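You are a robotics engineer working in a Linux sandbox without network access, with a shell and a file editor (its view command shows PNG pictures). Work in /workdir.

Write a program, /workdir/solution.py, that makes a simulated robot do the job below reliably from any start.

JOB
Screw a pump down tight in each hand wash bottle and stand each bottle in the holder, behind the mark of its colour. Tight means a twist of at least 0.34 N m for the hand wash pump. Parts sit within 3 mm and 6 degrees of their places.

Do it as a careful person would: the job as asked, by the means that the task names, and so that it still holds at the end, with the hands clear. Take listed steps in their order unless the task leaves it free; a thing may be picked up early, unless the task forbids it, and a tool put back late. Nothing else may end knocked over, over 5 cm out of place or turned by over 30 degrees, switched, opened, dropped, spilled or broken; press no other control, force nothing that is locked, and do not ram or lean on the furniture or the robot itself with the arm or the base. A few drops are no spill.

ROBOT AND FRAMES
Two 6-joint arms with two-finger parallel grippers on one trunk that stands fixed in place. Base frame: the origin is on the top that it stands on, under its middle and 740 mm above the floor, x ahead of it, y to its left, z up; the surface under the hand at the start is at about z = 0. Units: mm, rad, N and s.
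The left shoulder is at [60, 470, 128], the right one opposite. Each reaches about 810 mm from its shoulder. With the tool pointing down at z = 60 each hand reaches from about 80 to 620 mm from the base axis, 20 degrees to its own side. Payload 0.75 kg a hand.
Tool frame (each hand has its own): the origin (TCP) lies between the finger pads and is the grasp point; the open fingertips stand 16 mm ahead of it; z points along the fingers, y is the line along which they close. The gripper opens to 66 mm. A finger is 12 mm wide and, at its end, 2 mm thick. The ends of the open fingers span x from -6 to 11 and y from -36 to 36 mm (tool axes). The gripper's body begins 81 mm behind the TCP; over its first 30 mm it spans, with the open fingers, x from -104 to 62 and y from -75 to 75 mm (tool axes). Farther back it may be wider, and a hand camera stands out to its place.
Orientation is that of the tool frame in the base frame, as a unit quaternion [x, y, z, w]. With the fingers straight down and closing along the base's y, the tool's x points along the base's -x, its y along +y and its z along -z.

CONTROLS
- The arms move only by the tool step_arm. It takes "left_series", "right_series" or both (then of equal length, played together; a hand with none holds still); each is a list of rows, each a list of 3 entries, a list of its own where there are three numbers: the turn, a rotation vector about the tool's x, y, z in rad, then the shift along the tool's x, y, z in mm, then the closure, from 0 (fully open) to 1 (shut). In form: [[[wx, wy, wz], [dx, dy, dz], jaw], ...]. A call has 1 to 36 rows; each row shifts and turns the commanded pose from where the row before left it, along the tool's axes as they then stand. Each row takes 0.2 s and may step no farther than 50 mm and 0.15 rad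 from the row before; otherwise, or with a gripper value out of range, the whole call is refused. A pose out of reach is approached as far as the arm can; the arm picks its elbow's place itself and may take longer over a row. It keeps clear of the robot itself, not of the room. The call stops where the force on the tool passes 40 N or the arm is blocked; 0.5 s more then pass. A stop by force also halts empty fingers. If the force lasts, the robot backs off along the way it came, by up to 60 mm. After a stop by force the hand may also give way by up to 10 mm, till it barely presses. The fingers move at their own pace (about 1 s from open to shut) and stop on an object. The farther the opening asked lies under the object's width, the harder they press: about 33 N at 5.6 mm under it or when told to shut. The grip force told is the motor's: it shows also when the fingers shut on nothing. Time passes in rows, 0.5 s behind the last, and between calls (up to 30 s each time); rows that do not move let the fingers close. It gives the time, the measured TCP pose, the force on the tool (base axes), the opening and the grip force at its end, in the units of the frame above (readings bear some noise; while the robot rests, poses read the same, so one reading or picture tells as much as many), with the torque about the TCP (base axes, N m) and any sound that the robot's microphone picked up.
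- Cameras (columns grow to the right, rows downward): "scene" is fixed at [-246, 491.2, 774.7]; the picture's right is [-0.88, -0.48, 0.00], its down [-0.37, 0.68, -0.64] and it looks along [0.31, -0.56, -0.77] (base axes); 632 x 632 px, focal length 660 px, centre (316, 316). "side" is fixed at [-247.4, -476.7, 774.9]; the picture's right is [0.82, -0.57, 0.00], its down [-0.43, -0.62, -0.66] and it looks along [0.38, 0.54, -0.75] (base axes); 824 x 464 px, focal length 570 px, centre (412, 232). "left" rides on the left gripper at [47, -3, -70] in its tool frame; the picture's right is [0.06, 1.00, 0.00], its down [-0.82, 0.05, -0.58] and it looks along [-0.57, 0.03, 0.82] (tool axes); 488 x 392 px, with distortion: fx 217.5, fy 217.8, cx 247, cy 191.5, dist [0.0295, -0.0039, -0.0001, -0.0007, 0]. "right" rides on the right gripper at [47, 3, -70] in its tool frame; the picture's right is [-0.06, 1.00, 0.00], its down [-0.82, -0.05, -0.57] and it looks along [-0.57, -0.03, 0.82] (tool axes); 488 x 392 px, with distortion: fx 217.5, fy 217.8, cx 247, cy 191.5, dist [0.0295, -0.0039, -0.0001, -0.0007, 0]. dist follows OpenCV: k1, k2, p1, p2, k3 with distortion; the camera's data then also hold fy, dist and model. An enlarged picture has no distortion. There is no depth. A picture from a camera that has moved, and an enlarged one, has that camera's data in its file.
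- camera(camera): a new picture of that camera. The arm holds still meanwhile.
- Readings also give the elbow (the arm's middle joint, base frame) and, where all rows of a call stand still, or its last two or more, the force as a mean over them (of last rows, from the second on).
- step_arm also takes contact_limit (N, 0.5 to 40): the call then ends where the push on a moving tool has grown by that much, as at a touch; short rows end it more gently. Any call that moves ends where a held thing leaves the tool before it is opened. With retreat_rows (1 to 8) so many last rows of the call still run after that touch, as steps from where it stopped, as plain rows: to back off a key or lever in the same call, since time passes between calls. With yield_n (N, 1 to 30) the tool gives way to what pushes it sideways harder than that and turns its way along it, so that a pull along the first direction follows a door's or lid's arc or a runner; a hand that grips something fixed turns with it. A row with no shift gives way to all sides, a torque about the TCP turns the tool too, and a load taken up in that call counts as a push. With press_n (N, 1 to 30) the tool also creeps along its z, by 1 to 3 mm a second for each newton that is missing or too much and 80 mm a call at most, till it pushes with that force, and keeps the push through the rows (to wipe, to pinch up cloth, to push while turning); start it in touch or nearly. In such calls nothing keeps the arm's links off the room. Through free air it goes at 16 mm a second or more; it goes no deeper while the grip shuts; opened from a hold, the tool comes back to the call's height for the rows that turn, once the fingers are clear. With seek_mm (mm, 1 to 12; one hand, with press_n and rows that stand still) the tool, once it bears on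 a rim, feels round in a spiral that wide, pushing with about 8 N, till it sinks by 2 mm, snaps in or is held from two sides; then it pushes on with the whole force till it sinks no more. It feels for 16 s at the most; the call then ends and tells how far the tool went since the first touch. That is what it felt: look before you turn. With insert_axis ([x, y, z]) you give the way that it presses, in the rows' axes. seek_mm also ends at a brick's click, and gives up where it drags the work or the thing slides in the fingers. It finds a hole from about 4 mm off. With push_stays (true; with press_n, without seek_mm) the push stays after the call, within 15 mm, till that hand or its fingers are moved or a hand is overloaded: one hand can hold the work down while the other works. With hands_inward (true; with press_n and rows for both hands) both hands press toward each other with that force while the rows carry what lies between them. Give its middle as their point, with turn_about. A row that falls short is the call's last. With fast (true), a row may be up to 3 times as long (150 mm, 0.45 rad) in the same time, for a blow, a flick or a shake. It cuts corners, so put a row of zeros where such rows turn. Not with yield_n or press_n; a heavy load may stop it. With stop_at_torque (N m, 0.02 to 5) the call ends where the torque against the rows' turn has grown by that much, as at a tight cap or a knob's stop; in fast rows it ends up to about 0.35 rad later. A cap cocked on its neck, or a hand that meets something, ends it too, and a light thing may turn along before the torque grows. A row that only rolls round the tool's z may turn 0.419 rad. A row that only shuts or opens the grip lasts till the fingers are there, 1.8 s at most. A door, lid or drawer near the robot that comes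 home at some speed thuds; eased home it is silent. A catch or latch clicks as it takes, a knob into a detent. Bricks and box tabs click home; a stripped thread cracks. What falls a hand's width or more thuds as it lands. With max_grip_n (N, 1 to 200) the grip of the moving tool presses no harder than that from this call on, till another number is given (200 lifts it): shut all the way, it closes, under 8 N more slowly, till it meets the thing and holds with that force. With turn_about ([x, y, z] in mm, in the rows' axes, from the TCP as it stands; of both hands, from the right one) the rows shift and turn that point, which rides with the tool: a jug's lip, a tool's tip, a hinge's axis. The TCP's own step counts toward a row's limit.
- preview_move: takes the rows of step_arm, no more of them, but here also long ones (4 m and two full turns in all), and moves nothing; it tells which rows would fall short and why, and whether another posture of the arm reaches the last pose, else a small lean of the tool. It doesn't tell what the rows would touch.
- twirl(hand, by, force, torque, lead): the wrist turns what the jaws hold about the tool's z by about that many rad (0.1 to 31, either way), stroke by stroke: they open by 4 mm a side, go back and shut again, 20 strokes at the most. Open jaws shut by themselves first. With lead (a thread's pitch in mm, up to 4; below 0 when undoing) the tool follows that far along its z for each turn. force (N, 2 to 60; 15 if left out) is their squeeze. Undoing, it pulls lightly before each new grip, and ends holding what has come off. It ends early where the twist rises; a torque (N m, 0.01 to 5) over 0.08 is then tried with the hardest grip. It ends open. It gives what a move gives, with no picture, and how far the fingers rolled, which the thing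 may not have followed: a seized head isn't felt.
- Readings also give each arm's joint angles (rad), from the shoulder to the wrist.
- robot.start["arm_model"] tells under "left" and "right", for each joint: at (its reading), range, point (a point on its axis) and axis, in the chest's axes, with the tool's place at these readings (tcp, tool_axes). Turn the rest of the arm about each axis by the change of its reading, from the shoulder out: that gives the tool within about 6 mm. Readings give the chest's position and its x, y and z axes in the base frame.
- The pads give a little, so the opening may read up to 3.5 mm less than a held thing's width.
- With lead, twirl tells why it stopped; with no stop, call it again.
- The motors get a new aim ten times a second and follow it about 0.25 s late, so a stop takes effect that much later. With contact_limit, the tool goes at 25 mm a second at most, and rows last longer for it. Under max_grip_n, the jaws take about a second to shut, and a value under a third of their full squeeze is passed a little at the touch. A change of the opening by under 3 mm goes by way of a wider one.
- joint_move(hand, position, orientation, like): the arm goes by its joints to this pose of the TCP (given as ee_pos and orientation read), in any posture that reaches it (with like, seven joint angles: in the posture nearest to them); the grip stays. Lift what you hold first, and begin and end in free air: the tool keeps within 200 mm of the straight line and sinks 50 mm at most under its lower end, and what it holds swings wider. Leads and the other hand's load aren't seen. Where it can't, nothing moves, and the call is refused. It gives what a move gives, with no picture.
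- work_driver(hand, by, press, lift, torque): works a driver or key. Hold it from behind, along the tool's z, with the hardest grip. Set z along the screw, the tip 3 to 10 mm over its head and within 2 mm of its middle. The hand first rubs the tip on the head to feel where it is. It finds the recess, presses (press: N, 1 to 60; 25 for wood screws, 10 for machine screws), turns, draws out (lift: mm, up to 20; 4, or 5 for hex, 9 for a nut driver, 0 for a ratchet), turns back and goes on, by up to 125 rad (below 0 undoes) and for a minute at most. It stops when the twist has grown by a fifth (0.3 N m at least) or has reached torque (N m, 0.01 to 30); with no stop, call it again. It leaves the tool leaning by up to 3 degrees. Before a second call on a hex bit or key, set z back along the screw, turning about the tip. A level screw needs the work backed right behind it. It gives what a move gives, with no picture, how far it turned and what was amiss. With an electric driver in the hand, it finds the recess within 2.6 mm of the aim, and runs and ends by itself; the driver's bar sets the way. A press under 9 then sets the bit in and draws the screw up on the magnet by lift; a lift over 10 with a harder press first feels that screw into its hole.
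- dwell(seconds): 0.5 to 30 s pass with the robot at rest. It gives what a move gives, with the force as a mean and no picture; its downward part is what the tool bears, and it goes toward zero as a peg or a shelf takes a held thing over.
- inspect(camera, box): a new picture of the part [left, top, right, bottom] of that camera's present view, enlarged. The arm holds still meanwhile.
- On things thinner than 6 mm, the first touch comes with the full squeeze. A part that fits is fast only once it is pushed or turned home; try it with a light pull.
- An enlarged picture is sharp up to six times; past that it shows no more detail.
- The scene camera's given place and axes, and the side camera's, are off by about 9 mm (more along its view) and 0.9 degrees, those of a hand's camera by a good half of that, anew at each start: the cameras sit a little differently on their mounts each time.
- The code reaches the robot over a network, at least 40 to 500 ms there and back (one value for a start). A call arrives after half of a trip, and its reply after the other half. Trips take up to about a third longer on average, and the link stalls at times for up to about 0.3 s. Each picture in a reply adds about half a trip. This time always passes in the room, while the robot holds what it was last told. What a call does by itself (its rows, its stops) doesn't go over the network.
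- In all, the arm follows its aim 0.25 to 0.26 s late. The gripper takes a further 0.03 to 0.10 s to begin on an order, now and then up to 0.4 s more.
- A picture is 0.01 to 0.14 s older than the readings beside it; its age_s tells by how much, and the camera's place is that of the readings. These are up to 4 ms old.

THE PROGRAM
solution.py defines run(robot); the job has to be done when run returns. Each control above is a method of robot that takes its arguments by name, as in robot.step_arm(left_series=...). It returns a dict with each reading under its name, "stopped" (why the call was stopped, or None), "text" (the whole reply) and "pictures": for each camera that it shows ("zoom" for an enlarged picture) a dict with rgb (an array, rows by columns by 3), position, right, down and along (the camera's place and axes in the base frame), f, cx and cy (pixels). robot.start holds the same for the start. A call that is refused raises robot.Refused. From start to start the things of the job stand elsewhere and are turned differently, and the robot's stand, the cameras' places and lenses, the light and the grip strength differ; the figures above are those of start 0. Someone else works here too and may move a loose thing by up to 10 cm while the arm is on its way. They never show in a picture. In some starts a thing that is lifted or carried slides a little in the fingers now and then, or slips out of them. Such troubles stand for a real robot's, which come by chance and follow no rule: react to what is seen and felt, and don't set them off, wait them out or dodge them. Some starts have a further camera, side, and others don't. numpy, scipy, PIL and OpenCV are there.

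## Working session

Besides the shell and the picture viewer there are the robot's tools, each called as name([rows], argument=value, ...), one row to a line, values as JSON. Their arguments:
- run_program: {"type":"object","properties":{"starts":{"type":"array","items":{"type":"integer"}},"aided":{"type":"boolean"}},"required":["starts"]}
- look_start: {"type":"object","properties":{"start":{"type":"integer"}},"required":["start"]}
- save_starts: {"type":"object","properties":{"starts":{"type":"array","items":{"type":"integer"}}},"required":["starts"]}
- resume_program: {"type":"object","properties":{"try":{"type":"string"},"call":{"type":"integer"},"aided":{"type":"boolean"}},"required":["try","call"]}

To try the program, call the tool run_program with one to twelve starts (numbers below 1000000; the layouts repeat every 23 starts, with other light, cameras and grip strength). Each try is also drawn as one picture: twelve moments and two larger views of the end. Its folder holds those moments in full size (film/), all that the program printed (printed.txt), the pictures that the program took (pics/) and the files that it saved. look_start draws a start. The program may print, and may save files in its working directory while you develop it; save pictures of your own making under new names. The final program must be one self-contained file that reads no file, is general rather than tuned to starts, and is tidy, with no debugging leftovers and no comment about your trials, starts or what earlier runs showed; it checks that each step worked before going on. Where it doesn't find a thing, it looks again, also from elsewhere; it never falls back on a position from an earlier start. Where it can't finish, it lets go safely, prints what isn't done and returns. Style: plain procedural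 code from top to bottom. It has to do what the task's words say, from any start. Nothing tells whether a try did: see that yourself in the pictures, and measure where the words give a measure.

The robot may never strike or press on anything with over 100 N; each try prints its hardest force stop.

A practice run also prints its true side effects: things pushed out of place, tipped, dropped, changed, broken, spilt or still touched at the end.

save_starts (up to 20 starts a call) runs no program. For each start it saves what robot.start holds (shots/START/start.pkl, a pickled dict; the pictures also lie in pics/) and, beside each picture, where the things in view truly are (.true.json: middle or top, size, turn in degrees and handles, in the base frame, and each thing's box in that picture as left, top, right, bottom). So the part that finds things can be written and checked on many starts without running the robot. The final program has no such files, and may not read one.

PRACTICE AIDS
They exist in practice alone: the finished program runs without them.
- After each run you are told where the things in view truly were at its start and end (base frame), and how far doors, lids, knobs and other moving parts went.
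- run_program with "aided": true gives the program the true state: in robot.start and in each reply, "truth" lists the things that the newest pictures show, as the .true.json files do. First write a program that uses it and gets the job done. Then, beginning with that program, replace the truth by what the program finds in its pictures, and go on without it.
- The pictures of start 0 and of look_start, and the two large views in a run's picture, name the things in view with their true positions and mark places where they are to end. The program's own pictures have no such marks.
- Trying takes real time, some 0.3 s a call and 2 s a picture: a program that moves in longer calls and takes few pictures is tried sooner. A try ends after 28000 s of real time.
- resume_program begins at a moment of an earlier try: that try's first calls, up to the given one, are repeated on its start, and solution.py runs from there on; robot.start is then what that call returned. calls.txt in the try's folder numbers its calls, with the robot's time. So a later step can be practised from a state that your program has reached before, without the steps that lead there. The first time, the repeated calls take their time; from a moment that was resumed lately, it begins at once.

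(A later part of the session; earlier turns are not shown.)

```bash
    """Legs of a way that takes a held thing, level and that high, from above one pose to above another."""
    held = moved(start, -start[:3, 3] * [1, 1, 0]) @ grip

    def joints(X):
        return ik(hand, np.array([flat(300 * x, 300 * y, turn, height) @ held for x, y, turn in X]))

    ends = np.array([[*start[:2, 3] / 300, 0], [*goal[:2, 3] / 300, bearing((goal @ inv(start))[:3, 0])]])
    if np.nanmax(np.abs(np.diff(joints(np.linspace(*ends, 40))[:, 5])), initial=0) > np.pi:
        ends[1, 2] -= 2 * np.pi * np.sign(ends[1, 2])
    return route(hand, ends, 9, ("table", "arm"), joints)


def plan_carry(name, goals, height):
    """A hand, its grip in the thing's frame and one of the goals that it can carry it to; or None."""
    T, skip = at_rest(name, S["things"][name]), (name, "table", "arm")
    grips, choices = carrying_grips(name), []
    for hand in HANDS if goals else ():
        for (grip, penalty), free in zip(grips, grip_leeway(hand, [grip for grip, _ in grips], skip)):
            if free < 4:
                continue
            ends = np.array(goals) @ inv(T) @ grip
            swings = np.abs(ik(hand, ends) - ik(hand, grip)).sum(1)
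            for k, (room, swing) in enumerate(zip(grip_leeway(hand, ends, skip), swings)):
                if room > 6:
                    merit = min(free, 25) + min(room, 25) - penalty - 2 * swing - 10 * k / len(goals)
                    choices.append((merit, hand, inv(T) @ grip, goals[k]))
    for _, hand, grip, goal in sorted(choices, key=lambda choice: -choice[0])[:8]:
        S[hand]["load"] = {name: inv(grip)}
        try:
            level_route(hand, grip, T, goal, height)
            return hand, grip, goal
        except Trouble:
            continue
        finally:
            S[hand]["load"] = {}
    return None


def plan_stopover(bottle, goals, height):
    """A plan that takes a bottle to a free spot from which it can be carried on to a goal; or None."""
    here, end = S["things"][bottle], goals[0]
    spots = [flat(x, y, bearing(end[:3, 0])) for x, y, _ in PLACES[::2] if np.hypot(*(here[:2, 3] - [x, y])) > 25]
    spots = [spot for spot, gap in zip(spots, spot_gaps(bottle, spots)) if gap > 15]
    spots.sort(key=lambda spot: abs(spot[1, 3]) + 0.3 * np.linalg.norm((spot - end)[:2, 3]) + S["random"].uniform(0, 120))
    for spot in spots[:12]:
        S["things"][bottle] = spot
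        onward = plan_carry(bottle, goals, height)
        S["things"][bottle] = here
        plan = onward and plan_carry(bottle, [spot], height)
        if plan:
            return plan
    return None


E
cat > src/80_work.py <<'E'
# ---------------------------------------------------------------- taking, carrying and setting down

# How high things are carried over the table, and over the holder.
LOW_CARRY, HIGH_CARRY = 8.0, 41.0


def sight(hand, name):
    """Looks closely at a thing from where the hand is. Notes its place and returns the view."""
    T = S["things"][name]
    view = picture(hand, corners(name, T, 15))
    found = match(view, name, T)
    log("sight", hand, name, found and (found[0][:3, 3], found[0][:3, 3] - T[:3, 3], found[1], found[2]))
    if found and found[1] > 0.65:
        S["things"][name] = found[0]
    elif not recheck(picture(hand), [name]):
        raise Trouble(f"the {name} is not where it was")
    return view


def grasp(hand, name, grip, thickness):
    """Slides the open hand to a grip and closes it."""
    if slide(hand, grip, 6, within=1.0):
        raise Trouble(f"the {hand} hand met something on its way to the {name}")
    log("at grip", untwist(inv(grip) @ tool(hand)))
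    if abs(set_jaws(hand, 0) - thickness) > 4:
        raise Trouble(f"the {name} is not in the {hand} hand")
    log("gripped", untwist(inv(grip) @ tool(hand)), *ft(hand))


def take(hand, name, grip_at, opening, thickness):
    """Closes a hand on a thing. grip_at gives the tool's pose from the thing's."""
    def before(distance):
        return backed(grip_at(S["things"][name]), distance)

    def check_room():
        if grip_leeway(hand, [before(0)], (name, "table"), opening)[0] < 0:
            raise Trouble(f"the {hand} hand has no room at the {name}")

    if abs(width(hand) - opening) > 3:
        set_jaws(hand, opening)
    check_room()
    way = np.vstack(route(hand, [angles(hand), ik(hand, before(70))[0]], 22))
    for q in way[chain(hand, way)[0][:, 2, 3] > 180][-1:]:
        travel(hand, q)
    watch()
    for _ in range(3):
        check_room()
        travel(hand, ik(hand, before(70))[0])
        sight(hand, name)
        if np.linalg.norm((before(70) - tool(hand))[:3, 3]) < 14:
            break
    check_room()
    slide(hand, before(32), within=2.0)
    sight(hand, name)
    if np.linalg.norm((before(32) - tool(hand))[:3, 3]) > 9:
        raise Trouble(f"the {name} has moved under the hand")
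    grasp(hand, name, before(0), thickness)


def pick(hand, name, grip):
    """Takes hold of a thing in order to carry it, at a grip given in the thing's frame."""
    open_bottle = kind(name) == "bottle" and name not in S["collar"]
    take(hand, name, lambda T: T @ grip, AJAR, 24.5 if open_bottle else 30.5)
    T = S["things"][name]
    S[hand].update(load={name: inv(tool(hand)) @ T}, home=at_rest(name, T), laden=kind(name) == "bottle")


def in_hand(hand, name):
    """Checks that a thing is still held, and measures how it lies. Returns the grip in its frame."""
    if width(hand) < 20:
        raise Trouble(f"the {name} has slipped out of the hand")
    T = where(name)
    view = picture(hand, corners(name, T, 12))
    found = fit(view, name, T, [0.04, 0.1, 0.08, 2.5, 1, 3.5], (7, 5, 3, 2, 1.5), tool(hand))
    if found[1] < 0.75:
        wider = fit(view, name, T, [0.1, 0.3, 0.3, 6, 2, 8], (16, 12, 9, 7, 5, 3, 2, 1.5), tool(hand))
        found = max(found, wider, key=lambda result: result[1])
    log("in hand", name, untwist(inv(tool(hand)) @ found[0] @ inv(T) @ tool(hand)) * [57, 57, 57, 1, 1, 1], found[0][:3, 3], found[1], found[2], *ft(hand))
    if found[1] < 0.55:
        raise Trouble(f"the {name} does not lie in the hand as it should")
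    S[hand]["load"][name] = inv(tool(hand)) @ found[0]
    return inv(S[hand]["load"][name])


def bring(hand, name, T, speed=5, within=None):
    """Takes a held thing along a straight line to a pose."""
    if slide(hand, T @ inv(S[hand]["load"][name]), speed, within):
        raise Trouble(f"the {hand} arm was stopped while it held the {name}")


def release(hand, distance=70):
    """Opens a hand and draws it back along its fingers."""
    for name in S[hand]["load"]:
        S["things"][name] = at_rest(name, where(name))
    opening = OPEN if S[hand]["steadies"] else max(AJAR, width(hand))
    S[hand].update(load={}, laden=False, steadies=None)
    set_jaws(hand, opening)
    slide(hand, backed(tool(hand), distance))


def carry(hand, name, goal, height):
    """Lifts a held thing and takes it, level, to above a pose."""
    start = at_rest(name, where(name))
    start[2, 3] = at_rest(name, flat(*TABLE[0]) @ start)[2, 3]
    bring(hand, name, moved(start, height * UP))
    grip = in_hand(hand, name)
    if np.linalg.norm((where(name) - moved(start, height * UP))[:3, 3]) > 3:
        bring(hand, name, moved(start, height * UP))
    run_legs(hand, level_route(hand, grip, start, goal, height), 16)
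    in_hand(hand, name)


def set_down(hand, name, goal):
    """Lowers a held thing to a pose in which it rests, and lets go."""
    bring(hand, name, moved(goal, 3 * UP), within=2.0)
    S[hand]["laden"] = False
    bring(hand, name, moved(goal, -1.0 * UP), 2)
    log("down", (where(name) - goal)[:3, 3], *ft(hand))
    release(hand)
    sight(hand, name)


def lower_into_pocket(hand, bottle):
    """Stands a bottle that hangs over the holder in its pocket."""
    for attempt in range(7):
        if not recheck(picture(hand), ["holder"]):
            watch()
        in_hand(hand, bottle)
        goal = pocket(bottle)
        if np.linalg.norm((goal - where(bottle))[:2, 3]) > 12:
            raise Trouble("the holder has moved")
        aim = moved(goal, 1.8 * (attempt > 1) * heading(2.4 * attempt))
        bring(hand, bottle, moved(aim, (HOLDER_TOP + 4 - POCKET_FLOOR) * UP), 3, within=0.8)
        log("over", (where(bottle) - goal)[:3, 3], *ft(hand))
        bring(hand, bottle, moved(aim, (HOLDER_TOP - 7 - POCKET_FLOOR) * UP), 2)
        log("into", (where(bottle) - goal)[:3, 3], *ft(hand))
        in_hand(hand, bottle)
        if where(bottle)[2, 3] < HOLDER_TOP - 3.5:
            return set_down(hand, bottle, goal)
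        bring(hand, bottle, moved(goal, (HIGH_CARRY - 4 - POCKET_FLOOR) * UP))
    raise Trouble(f"the {bottle} does not go into its pocket")


def shift(name, goals, heights, end=set_down):
    """Carries a thing to one of some poses, as low as it can, if need be by way of a stopover."""
    for hand in HANDS:
        if S[hand]["jaw"] < 1 and tool(hand)[2, 3] < 150:
            park(hand)
    for stopover in (True, False):
        plans = ((plan_carry(name, goals, height), height) for height in heights)
        plan, height = next(((plan, height) for plan, height in plans if plan), (None, heights[-1]))
        last = plan is not None
        if not last and stopover and kind(name) == "bottle":
            plan = plan_stopover(name, goals, height)
        if not plan:
            raise Trouble(f"no hand can carry the {name} to its place")
        hand, grip, goal = plan
        log("SHIFT", name, hand, goal[:3, 3], height, last)
        park(OTHER[hand])
        pick(hand, name, grip)
        carry(hand, name, goal, height)
        if last:
            return end(hand, name, goal)
        set_down(hand, name, goal)


# ---------------------------------------------------------------- fitting a pump

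# The twist that counts as tight, and the wrist's own friction that shows in its reading.
TIGHT, WRIST_FRICTION = 0.34, 0.06
PITCH = 3.2
# The wrist rolls between minus and plus this angle.
ROLL = 2.85


def steady(hand, bottle, azimuth):
    """Grips a standing bottle from the side."""
    take(hand, bottle, lambda T: side_grip(T[:3, 3], azimuth), OPEN, 55.5)
    S[hand]["steadies"] = bottle


def insert(hand, pump, bottle):
    """Takes a lying pump and lowers it into a steadied bottle till its collar rests on the neck."""
    grip, room = fitting_grip(hand, pump)
    pick(hand, pump, grip)
    bring(hand, pump, moved(where(pump), 25 * UP))
    grip = in_hand(hand, pump)
    room = insertion_leeway(hand, S["things"][bottle][:3, 3], grip, (bottle, pump))
    best = (np.minimum(room, 25) + 0.2 * (np.roll(room, 1) + np.roll(room, -1)).clip(0, 40)).argmax()
    if room[best] < 4:
        raise Trouble(f"the {hand} hand has no room over the {bottle}")

    def over(height, tip_first):
        T = flat(*S["things"][bottle][:2, 3], CIRCLE[best], height)
        return moved(T, -3 * tip_first * T[:3, 0])

    travel(hand, ik(hand, over(ABOVE_NECK, True) @ grip)[0], 30)
    in_hand(hand, pump)
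    sight_neck(hand, bottle)
    for attempt in range(3):
        bring(hand, pump, over(ABOVE_NECK - 10, True), within=1.5)
        for height, tip_first, within in ((190, True, None), (150, False, 1.5), (126, False, 1.0), (ON_NECK, False, None)):
            bring(hand, pump, over(height, tip_first), 5 if height > 130 else 3, within)
            in_hand(hand, pump)
            off = where(pump) - over(height, tip_first)
            if np.linalg.norm(off[:3, 3]) > 6 or lean(where(pump)) > 0.12 or off[2, 3] > 3.5:
                break
        else:
            S["collar"][bottle] = ON_NECK
            S["things"][bottle] = flat(*S["things"][bottle][:2, 3], bearing(where(pump)[:3, 0]))
            S[hand]["load"] = {}
            S["pumps"].remove(pump)
            del S["things"][pump]
            return release(hand, 45)
        bring(hand, pump, over(ABOVE_NECK, True))
        in_hand(hand, pump)
        sight_neck(hand, bottle)
    raise Trouble(f"the {pump} does not go into the {bottle}")


def sight_neck(hand, bottle):
    """Measures a steadied bottle's place past the pump that hangs over it."""
    T = S["things"][bottle]
    found = fit(picture(hand, corners(bottle, T, 10)), bottle, T, [0.005, 0.005, 0, 4, 4, 0.3], (6, 4, 2.5, 1.5))
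    log("neck", found[0][:3, 3] - T[:3, 3], found[1], found[2])
    if found[1] > 0.6 and found[2] > 40:
        S["things"][bottle] = levelled(found[0])


def sight_collar(hand, bottle):
    """Measures the pump in a bottle: notes its height and its nozzle's way, and returns its lean."""
    view = sight(hand, bottle)
    T = moved(S["things"][bottle], S["collar"][bottle] * UP)
    found = fit(view, "pump top", T, [0.04, 0.04, 0.1, 2.5, 2.5, 3], (5, 3, 2, 1.5), own=[bottle])
    log("collar", found[0][:3, 3], found[0][:3, 2], found[1], found[2])
    if found[1] < 0.65:
        raise Trouble(f"the pump does not sit in the {bottle} as it should")
    S["things"][bottle], S["collar"][bottle] = levelled(found[0]), found[0][2, 3]
    return lean(found[0])


def twist_felt(hand):
    """The torque against the hand's clockwise roll, as the wrist's motor reads it."""
    axis = Rotation.from_quat(S["now"][hand + "_orientation"]).as_matrix()[:, 2]
    return -np.dot(S["now"][hand + "_torque"], axis)


def take_collar(hand, bottle, way):
    """Grips a pump's collar from above, with the wrist wound back for a stroke that way (1 is clockwise)."""
    def wound(turn):
        roll = way * SENSE[hand] * ik(hand, standing_grip(bottle, S["things"][bottle], turn))[0, 5]
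        return roll if roll > 0.05 - ROLL else np.inf

    for _ in range(2):
        turn = min((0, np.pi), key=wound)
        travel(hand, ik(hand, backed(standing_grip(bottle, S["things"][bottle], turn), 48))[0], margin=10)
        tilt = sight_collar(hand, bottle)
        grip = standing_grip(bottle, S["things"][bottle], turn)
        if abs(ik(hand, grip)[0, 5] - angles(hand)[5]) < 0.4:
            break
    grasp(hand, "collar", grip, 30.5)
    return tilt


def stroke(hand, bottle, way, readings):
    """Rolls the gripped pump till the wrist is at its end, the pump is tight or the fingers slip.

    Adds each twist felt to readings, and returns how far it rolled since the twist began to rise.
    """
    start, T = tool(hand), S["things"][bottle]
    first = ik(hand, start)[0, 5]
    rolled, rise, span = 0.0, 0.0, ROLL - way * SENSE[hand] * first
    while rolled < span - 0.01 and rise < 0.85:
        firm = way > 0 and len(readings) > 0 and readings[-1] > idle_twist(readings) + 0.09
        angle = min(0.07 if firm else 0.25 if len(readings) > 20 else 0.35, span - rolled)
        rolled, rise = rolled + angle, rise + angle if firm else 0.0
        Q = ik(hand, moved(start, -way * (0.8 + PITCH * (rolled - rise) / (2 * np.pi)) * UP)).repeat(3, 0)
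        Q[:, 5] = first + way * SENSE[hand] * (rolled - angle * np.array([2, 1, 0]) / 3)
        if follow(hand, Q) or width(hand) < 20:
            raise Trouble(f"the {hand} hand lost its hold on the pump")
        readings.append(twist_felt(hand))
        log("roll", rolled, rise, readings[-1], (tool(hand) - start)[:3, 3], *ft(hand), "|", *ft(OTHER[hand])[:4])
        if way > 0 and readings[-1] > tight_reading(readings) + 0.1:
            break
    S["things"][bottle] = T @ flat(0, 0, -way * rolled)
    S["collar"][bottle] -= way * PITCH * (rolled - rise) / (2 * np.pi)
    release(hand, 48)
    return rise


def idle_twist(readings):
    """What the wrist reads while the pump runs freely on its thread."""
    return np.clip(np.median(readings), 0.08, 0.2)


def tight_reading(readings):
    """What the wrist reads at the least twist that counts as tight."""
    return TIGHT + max(WRIST_FRICTION, idle_twist(readings) - 0.06)


def screw(hand, bottle):
    """Turns the pump in a steadied bottle, stroke by stroke, till it is down and tight."""
    readings, slips = [], 0
    for _ in range(12):
        take_collar(hand, bottle, 1)
        slips += stroke(hand, bottle, 1, readings) > 0.8
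        peak, least = max(readings), tight_reading(readings)
        if peak < least + (0.1 if slips < 2 else 0.03):
            continue
        if sight_collar(hand, bottle) < 0.06 and S["collar"][bottle] < ON_NECK - 2.8:
            log("TIGHT", bottle, peak, least, S["collar"][bottle])
            return S["tight"].add(bottle)
        for _ in range(2):
            take_collar(hand, bottle, -1)
            stroke(hand, bottle, -1, [])
        readings, slips = [], 0
    raise Trouble(f"the pump in the {bottle} does not get tight")


def next_pump(bottle):
    """The free pump for a bottle, such that both bottles have short ways to their pumps."""
    others = [other for other in BOTTLES if other != bottle and other not in S["collar"]]

    def apart(a, b):
        return np.sum((S["things"][a] - S["things"][b])[:2, 3] ** 2)

    return min(S["pumps"], key=lambda pump: apart(bottle, pump) - sum(apart(other, pump) for other in others))


def fit_pump(bottle):
    """Brings a bottle to where both hands can work on it, and screws a pump into it."""
    pump = None if bottle in S["collar"] else next_pump(bottle)
    top = near_hand(S["things"][pump or bottle][:3, 3])
    for _ in range(3):
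        handy = not pump or fitting_grip(top, pump, (bottle, "arm"))[1] > 12
        station = next(stations(bottle, pump, top), None) if handy else None
        if station or not pump:
            break
        shift(pump, pump_spots(pump, top), [LOW_CARRY, HIGH_CARRY])
    if not station:
        raise Trouble(f"there is no place to work on the {bottle}")
    place, azimuth = station
    log("STATION", bottle, pump, top, place, azimuth)
    if np.linalg.norm(place[:2] - S["things"][bottle][:2, 3]) > 1:
        shift(bottle, [flat(*place[:2], yaw) for yaw in sorted(CIRCLE, key=abs)], [LOW_CARRY, HIGH_CARRY])
    park(top)
    steady(OTHER[top], bottle, azimuth)
    mark("steadied " + bottle)
    if pump:
        insert(top, pump, bottle)
    screw(top, bottle)
    park(top)
    release(OTHER[top])
    park(OTHER[top])
    mark("fitted " + bottle)


E
cat > src/90_main.py <<'E'
# ---------------------------------------------------------------- the job

def begin(robot):
    """Sets up the state, and draws both hands up and back from the things."""
    S.update(robot=robot, now=robot.start, lens=robot.start["pictures"], random=np.random.default_rng(0),
             things={}, pumps=["first pump", "second pump"], collar={}, tight=set(), aligned=[], floor=120.0)
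    S["fixed"] = {camera: given_eye(data) for camera, data in S["lens"].items() if camera not in HANDS}
    for hand in HANDS:
        S[hand] = dict(jaw=0.0, drag=np.zeros(6), load={}, laden=False, steadies=None)
        set_errors(hand, np.zeros(18))
        S[hand]["command"] = rest_command(hand)
    for hand in HANDS:
        T = tool(hand)
        goal = SHOULDER[hand] + 270 * heading(bearing(T[:3, 3] - SHOULDER[hand])) + 212 * UP
        follow(hand, paced(hand, line(hand, T, pose(T[:3, :3], goal)), 36))


def standing_right(bottle):
    """Whether a bottle, as last seen, stands in its pocket."""
    if bottle not in S["tight"] or not {bottle, "holder"} <= set(S["things"]):
        return False
    return np.linalg.norm((S["things"][bottle] - pocket(bottle))[:2, 3]) < 8


def put_back(hand, name):
    """Returns a held thing to where it was taken from."""
    home = S[hand]["home"]
    if kind(name) == "bottle":
        carry(hand, name, home, HIGH_CARRY if where(name)[2, 3] > 2 * LOW_CARRY else LOW_CARRY)
    elif where(name)[2, 3] > 100:
        bring(hand, name, moved(where(name), max(ABOVE_NECK - where(name)[2, 3], 0) * UP))
        travel(hand, ik(hand, moved(home, 25 * UP) @ inv(S[hand]["load"][name]))[0], 30)
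    else:
        carry(hand, name, home, max(where(name)[2, 3] - home[2, 3], LOW_CARRY))
    set_down(hand, name, home)


def let_go():
    """Sets down what the hands hold, frees them and takes them up; the steadying hand goes last."""
    S["floor"] = 0.0
    for hand in sorted(HANDS, key=lambda hand: S[hand]["steadies"] is not None):
        for free in (put_back_load, open_up, park):
            try:
                free(hand)
            except Trouble as trouble:
                print("While letting go:", trouble)


def put_back_load(hand):
    for name in list(S[hand]["load"]):
        if width(hand) > 20:
            put_back(hand, name)


def open_up(hand):
    if S[hand]["jaw"] == 1 or tool(hand)[2, 3] < 150:
        release(hand, 50)


def work(attempt):
    """Does all that is still to be done; raises Trouble where a step fails."""
    if "measured" not in S:
        for hand in HANDS:
            park(hand)
        S["floor"] = 120.0
        sweep(["leaflet", "holder"])
        calibrate()
        S["measured"] = True
    survey()
    for camera in S["fixed"]:
        if camera not in S["aligned"]:
            align(camera)
    mark("surveyed")
    order = BOTTLES[::-1] if attempt % 2 else BOTTLES
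    for bottle in order:
        if bottle not in S["tight"]:
            fit_pump(bottle)
    for bottle in order:
        if not standing_right(bottle):
            shift(bottle, [pocket(bottle)], [HIGH_CARRY], lambda hand, name, _: lower_into_pocket(hand, name))
            mark("stood " + bottle)
    survey()
    if not all(standing_right(bottle) for bottle in BOTTLES):
        raise Trouble("a bottle is not in its pocket")


def run(robot):
    begin(robot)
    for attempt in range(8):
        try:
            work(attempt)
            print("Both pumps are tight and both bottles stand in the holder.")
            return
        except Trouble as trouble:
            print("Trouble:", trouble)
            let_go()
    for bottle in BOTTLES:
        if bottle not in S["tight"]:
            print(f"Not done: the {bottle} has no tight pump.")
        if not standing_right(bottle):
            print(f"Not done: the {bottle} is not in the holder.")
E
cat > x_dev.py <<'E'

import pickle,sys,time,traceback
np.set_printoptions(precision=2,suppress=True,linewidth=200)
def log(*a):
    print('%6.1f'%S['now'].get('time_s',0),'#%d'%CALLS[0],*[fmt(x) for x in a],flush=True)
def fmt(x):
    if isinstance(x,(tuple,list)): return '('+' '.join(fmt(y) for y in x)+')'
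    if isinstance(x,float): return '%.2f'%x
    return str(x)
def save_state(name='state.pkl'):
    pickle.dump({k:v for k,v in S.items() if k!='robot'},open(name,'wb'))
def mark(text):
    if 'robot' in S: save_state('s%d.pkl'%CALLS[0])
    log('MARK',text,'cpu %.0f'%time.process_time(),{n:(T[:3,3].round(1).tolist()) for n,T in S['things'].items()})
CALLS=[0]
class Counting:
    def __init__(s,r): s.r=r; s.start=r.start; s.Refused=r.Refused
    def __getattr__(s,k):
        f=getattr(s.r,k)
        def g(**kw):
            r=f(**kw); CALLS[0]+=1
            if r.get('stopped'): log('   STOP',r['stopped'])
            known=('time_s','left_','right_','chest')
            extra=[l for l in r.get('text','').split('\n') if l and not l.startswith(known)]
            if extra and k=='step_arm': log('   TEXT',str(extra)[:300])
            return r
        return g
def load_state(robot,path,calls=0):
    S.update(pickle.load(open(path,'rb'))); S['robot']=Counting(robot); CALLS[0]=calls
    if 'left_ee_pos' in robot.start: S['now']=robot.start
def ft(hand):
    n=S['now']; return 'F',np.array(n.get(hand+'_mean force',n[hand+'_contact_force'])),'M',np.array(n[hand+'_torque']),'w',n[hand+'_grip_width'],n[hand+'_grip_force']
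def snap(*cams):
    for c in cams:
        if c in S['lens']: S['robot'].camera(camera=c)
_picture=picture
def picture(camera,points=None):
    v=_picture(camera,points)
    pickle.dump(dict({k:x for k,x in v.items() if k not in ('rgb','light','white','blue','purple')},state={k:S[k] for k in ('things','collar','tight','now','left','right')}),open('v%d.pkl'%CALLS[0],'wb'))
    return v
_let_go=let_go
def let_go():
    traceback.print_exc(file=sys.stdout); mark('trouble'); _let_go(); mark('let go')
_run=run
def run(robot):
    _run(Counting(robot)); mark('end')
E
sed -i "s/S\['fitted'\]={}; S\['sure'\]=set()/S['collar']={}; S['tight']=set(); S['pumps']=['first pump','second pump']; core.log=lambda *a:None; core.mark=core.log/; s/laden=False)/laden=False,steadies=None)/" dev.py
./build.sh x_dev.py; cat > t.py <<'E'
from dev import *
def fake_shift(name,goals,heights,end=None):
    for stopover in (True, False):
        plans = ((plan_carry(name, goals, height), height) for height in heights)
        plan, height = next(((plan, height) for plan, height in plans if plan), (None, heights[-1]))
        last = plan is not None
        if not last and stopover and kind(name) == "bottle": plan = plan_stopover(name, goals, height)
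        if not plan: raise Trouble('no carry '+name)
        hand,grip,goal=plan
        MSG.append('%s%s %s t%.2f h%d (%.0f,%.0f)'%('' if last else 'VIA ',name,hand[0],lean(goal@grip@pose(rot([np.pi,0,0]),0)),height,*goal[:2,3]))
        S['things'][name]=goal
        if last: return
core.shift=fake_shift; core.park=lambda h:None; core.release=lambda *a:None
def fs(hand,b,az): MSG.append('side %.0f'%leeway(hand,[side_grip(where(b)[:3,3],az)],(b,'table','arm'))[0])
def fi(hand,p,b):
    S['collar'][b]=107.6; S['pumps'].remove(p); del S['things'][p]; S['things'][b]=flat(*where(b)[:2,3],S['random'].uniform(-3.14,3.14))
core.steady=fs; core.insert=fi; core.screw=lambda h,b:S['tight'].add(b)
for s in eval(sys.argv[1]):
    st=setup(s); S['random']=np.random.default_rng(s+int(sys.argv[2])); MSG=[]; t=time.time()
    try:
        for b in BOTTLES: fit_pump(b)
        for b in BOTTLES: fake_shift(b,[pocket(b)],[HIGH_CARRY])
    except Trouble as e: MSG.append('FAIL '+str(e))
    print(s,' | '.join(MSG),'%.0fs'%(time.time()-t),flush=True)
E
export OPENBLAS_NUM_THREADS=1; (timeout 500 python3 -u t.py 'range(0,12)' 0 > p1.out 2>&1 & timeout 500 python3 -u t.py 'range(12,23)' 0 > p2.out 2>&1; wait); cat p1.out p2.out
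```

```text
0 blue bottle r t0.00 h8 (-20,-180) | side 23 | second pump l t0.30 h8 (130,255) | purple bottle l t0.00 h8 (160,195) | side 27 | blue bottle r t0.00 h41 (187,12) | purple bottle l t0.15 h41 (210,-81) 5s
1 blue bottle r t0.00 h8 (190,-135) | side 22 | purple bottle l t0.00 h8 (10,165) | side 22 | blue bottle r t0.00 h41 (226,42) | purple bottle l t0.00 h41 (220,137) 3s
2 blue bottle r t0.00 h8 (55,-150) | side 29 | second pump l t0.15 h8 (265,300) | purple bottle l t0.20 h8 (40,240) | side 30 | blue bottle r t0.15 h41 (185,94) | purple bottle l t0.15 h41 (193,-1) 4s
3 first pump r t0.00 h8 (160,-270) | blue bottle r t0.00 h8 (205,-195) | side 27 | purple bottle l t0.00 h8 (-5,195) | side 24 | blue bottle r t0.15 h41 (207,88) | purple bottle l t0.00 h41 (217,-7) 4s
4 side 25 | FAIL no carry second pump 2s
5 blue bottle r t0.00 h8 (-20,-180) | side 23 | purple bottle l t0.00 h8 (130,150) | side 24 | blue bottle r t0.00 h41 (213,-90) | purple bottle l t0.00 h41 (139,-31) 3s
6 blue bottle r t0.00 h8 (-5,-195) | side 24 | purple bottle l t0.00 h8 (190,165) | side 26 | blue bottle r t0.00 h41 (178,-20) | purple bottle l t0.45 h41 (160,-114) 8s
7 blue bottle r t0.20 h41 (280,-210) | side 25 | second pump l t0.15 h8 (250,360) | side 20 | VIA blue bottle r t0.00 h41 (310,0) | blue bottle l t0.00 h41 (224,193) | purple bottle l t0.00 h41 (228,98) 13s
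8 blue bottle r t0.00 h8 (-20,-180) | side 23 | purple bottle l t0.00 h8 (100,165) | side 26 | blue bottle r t0.00 h41 (187,-10) | purple bottle l t0.30 h41 (192,-105) 4s
9 side 17 | second pump l t0.00 h8 (220,300) | side 27 | blue bottle r t0.00 h41 (133,8) | purple bottle l t0.30 h41 (173,-79) 4s
10 first pump r t0.30 h8 (265,-330) | blue bottle r t0.00 h8 (160,-225) | side 26 | purple bottle l t0.00 h8 (-20,165) | side 15 | blue bottle r t0.15 h41 (184,71) | purple bottle l t0.00 h41 (197,-23) 4s
11 first pump r t0.30 h8 (190,-300) | blue bottle r t0.00 h8 (40,-210) | side 31 | second pump l t0.00 h8 (190,285) | purple bottle l t0.00 h8 (145,135) | side 24 | blue bottle r t0.00 h41 (212,-133) | purple bottle l t0.00 h41 (187,-42) 4s
12 side 37 | second pump l t0.15 h8 (235,330) | side 33 | blue bottle r t0.30 h41 (243,125) | purple bottle l t0.00 h41 (216,34) 2s
13 blue bottle r t0.00 h8 (220,-165) | side 25 | second pump l t0.00 h8 (250,360) | purple bottle l t0.20 h8 (70,255) | side 25 | blue bottle r t0.30 h41 (198,113) | purple bottle l t0.15 h41 (216,19) 4s
14 blue bottle r t0.00 h8 (220,-240) | side 22 | second pump l t0.15 h8 (250,360) | purple bottle l t0.00 h8 (55,180) | side 24 | blue bottle r t0.15 h41 (235,87) | purple bottle l t0.00 h41 (231,-8) 4s
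15 blue bottle r t0.00 h41 (220,-195) | side 22 | purple bottle l t0.00 h8 (-20,195) | side 28 | blue bottle r t0.30 h41 (205,112) | purple bottle l t0.00 h41 (193,18) 11s
16 blue bottle r t0.00 h8 (115,-165) | side 23 | purple bottle l t0.00 h8 (55,180) | side 26 | blue bottle r t0.30 h41 (249,89) | purple bottle l t0.00 h41 (239,-6) 4s
17 side 37 | second pump l t0.15 h8 (325,330) | purple bottle l t0.00 h8 (55,195) | side 25 | blue bottle r t0.15 h41 (211,76) | purple bottle l t0.00 h41 (226,-18) 4s
18 blue bottle r t0.00 h8 (280,-105) | side 24 | second pump l t0.30 h8 (250,360) | purple bottle l t0.00 h8 (220,240) | side 25 | blue bottle r t0.00 h41 (162,59) | purple bottle l t0.00 h41 (164,-36) 5s
19 first pump r t0.30 h8 (250,-270) | blue bottle r t0.00 h8 (100,-225) | side 28 | purple bottle l t0.20 h8 (130,255) | side 23 | blue bottle r t0.15 h41 (206,63) | purple bottle l t0.00 h41 (194,-31) 5s
20 blue bottle r t0.00 h8 (115,-150) | side 28 | second pump l t0.30 h8 (205,315) | purple bottle l t0.00 h8 (40,225) | side 29 | blue bottle l t0.30 h41 (205,114) | purple bottle l t0.00 h41 (240,26) 4s
21 blue bottle r t0.00 h8 (-5,-195) | side 24 | purple bottle l t0.00 h8 (-5,195) | side 24 | blue bottle r t0.15 h41 (210,65) | purple bottle l t0.00 h41 (222,-29) 4s
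22 blue bottle r t0.00 h8 (190,-165) | side 22 | second pump l t0.15 h8 (250,360) | purple bottle l t0.20 h8 (40,240) | side 29 | blue bottle r t0.30 h41 (202,107) | purple bottle l t0.15 h41 (181,14) 3s
```

```bash
cd /workdir && ls && wc -l src/*.py && cat build.sh && cat x_dev.py
```

```text
C008.pkl
C015.pkl
__pycache__
all.pkl
build.sh
core.py
dev.py
em.py
lay.py
lib.py
lib0.py
mont.py
old
p.out
p1.out
p2.out
pics
pnp.py
pnp1.pkl
pnp10.pkl
pnp17.pkl
pnp8.pkl
runs
shots
solution.py
src
start0
t.py
t2.py
v
vis.py
x1.py
x_dev.py
   92 src/10_head.py
   83 src/20_kin.py
  115 src/30_move.py
  175 src/40_room.py
  226 src/50_see.py
  141 src/55_find.py
   49 src/60_cal.py
  191 src/65_look.py
  183 src/70_plan.py
  357 src/80_work.py
  101 src/90_main.py
 1713 total
#!/bin/bash
# build.sh [extra]: core.py = src/*.py; solution.py = core + extra
cd /workdir; cat src/*.py > core.py
if [ -n "$1" ]; then cat core.py "$@" > solution.py; else cp core.py solution.py; fi
python3 -m py_compile solution.py

import pickle,sys,time,traceback
np.set_printoptions(precision=2,suppress=True,linewidth=200)
def log(*a):
    print('%6.1f'%S['now'].get('time_s',0),'#%d'%CALLS[0],*[fmt(x) for x in a],flush=True)
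def fmt(x):
    if isinstance(x,(tuple,list)): return '('+' '.join(fmt(y) for y in x)+')'
    if isinstance(x,float): return '%.2f'%x
    return str(x)
def save_state(name='state.pkl'):
    pickle.dump({k:v for k,v in S.items() if k!='robot'},open(name,'wb'))
def mark(text):
    if 'robot' in S: save_state('s%d.pkl'%CALLS[0])
    log('MARK',text,'cpu %.0f'%time.process_time(),{n:(T[:3,3].round(1).tolist()) for n,T in S['things'].items()})
CALLS=[0]
class Counting:
    def __init__(s,r): s.r=r; s.start=r.start; s.Refused=r.Refused
    def __getattr__(s,k):
        f=getattr(s.r,k)
        def g(**kw):
            r=f(**kw); CALLS[0]+=1
            if r.get('stopped'): log('   STOP',r['stopped'])
            known=('time_s','left_','right_','chest')
            extra=[l for l in r.get('text','').split('\n') if l and not l.startswith(known)]
            if extra and k=='step_arm': log('   TEXT',str(extra)[:300])
            return r
        return g
def load_state(robot,path,calls=0):
    S.update(pickle.load(open(path,'rb'))); S['robot']=Counting(robot); CALLS[0]=calls
    if 'left_ee_pos' in robot.start: S['now']=robot.start
def ft(hand):
    n=S['now']; return 'F',np.array(n.get(hand+'_mean force',n[hand+'_contact_force'])),'M',np.array(n[hand+'_torque']),'w',n[hand+'_grip_width'],n[hand+'_grip_force']
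def snap(*cams):
    for c in cams:
        if c in S['lens']: S['robot'].camera(camera=c)
_picture=picture
def picture(camera,points=None):
    v=_picture(camera,points)
    pickle.dump(dict({k:x for k,x in v.items() if k not in ('rgb','light','white','blue','purple')},state={k:S[k] for k in ('things','collar','tight','now','left','right')}),open('v%d.pkl'%CALLS[0],'wb'))
    return v
_let_go=let_go
def let_go():
    traceback.print_exc(file=sys.stdout); mark('trouble'); _let_go(); mark('let go')
_run=run
def run(robot):
    _run(Counting(robot)); mark('end')
```

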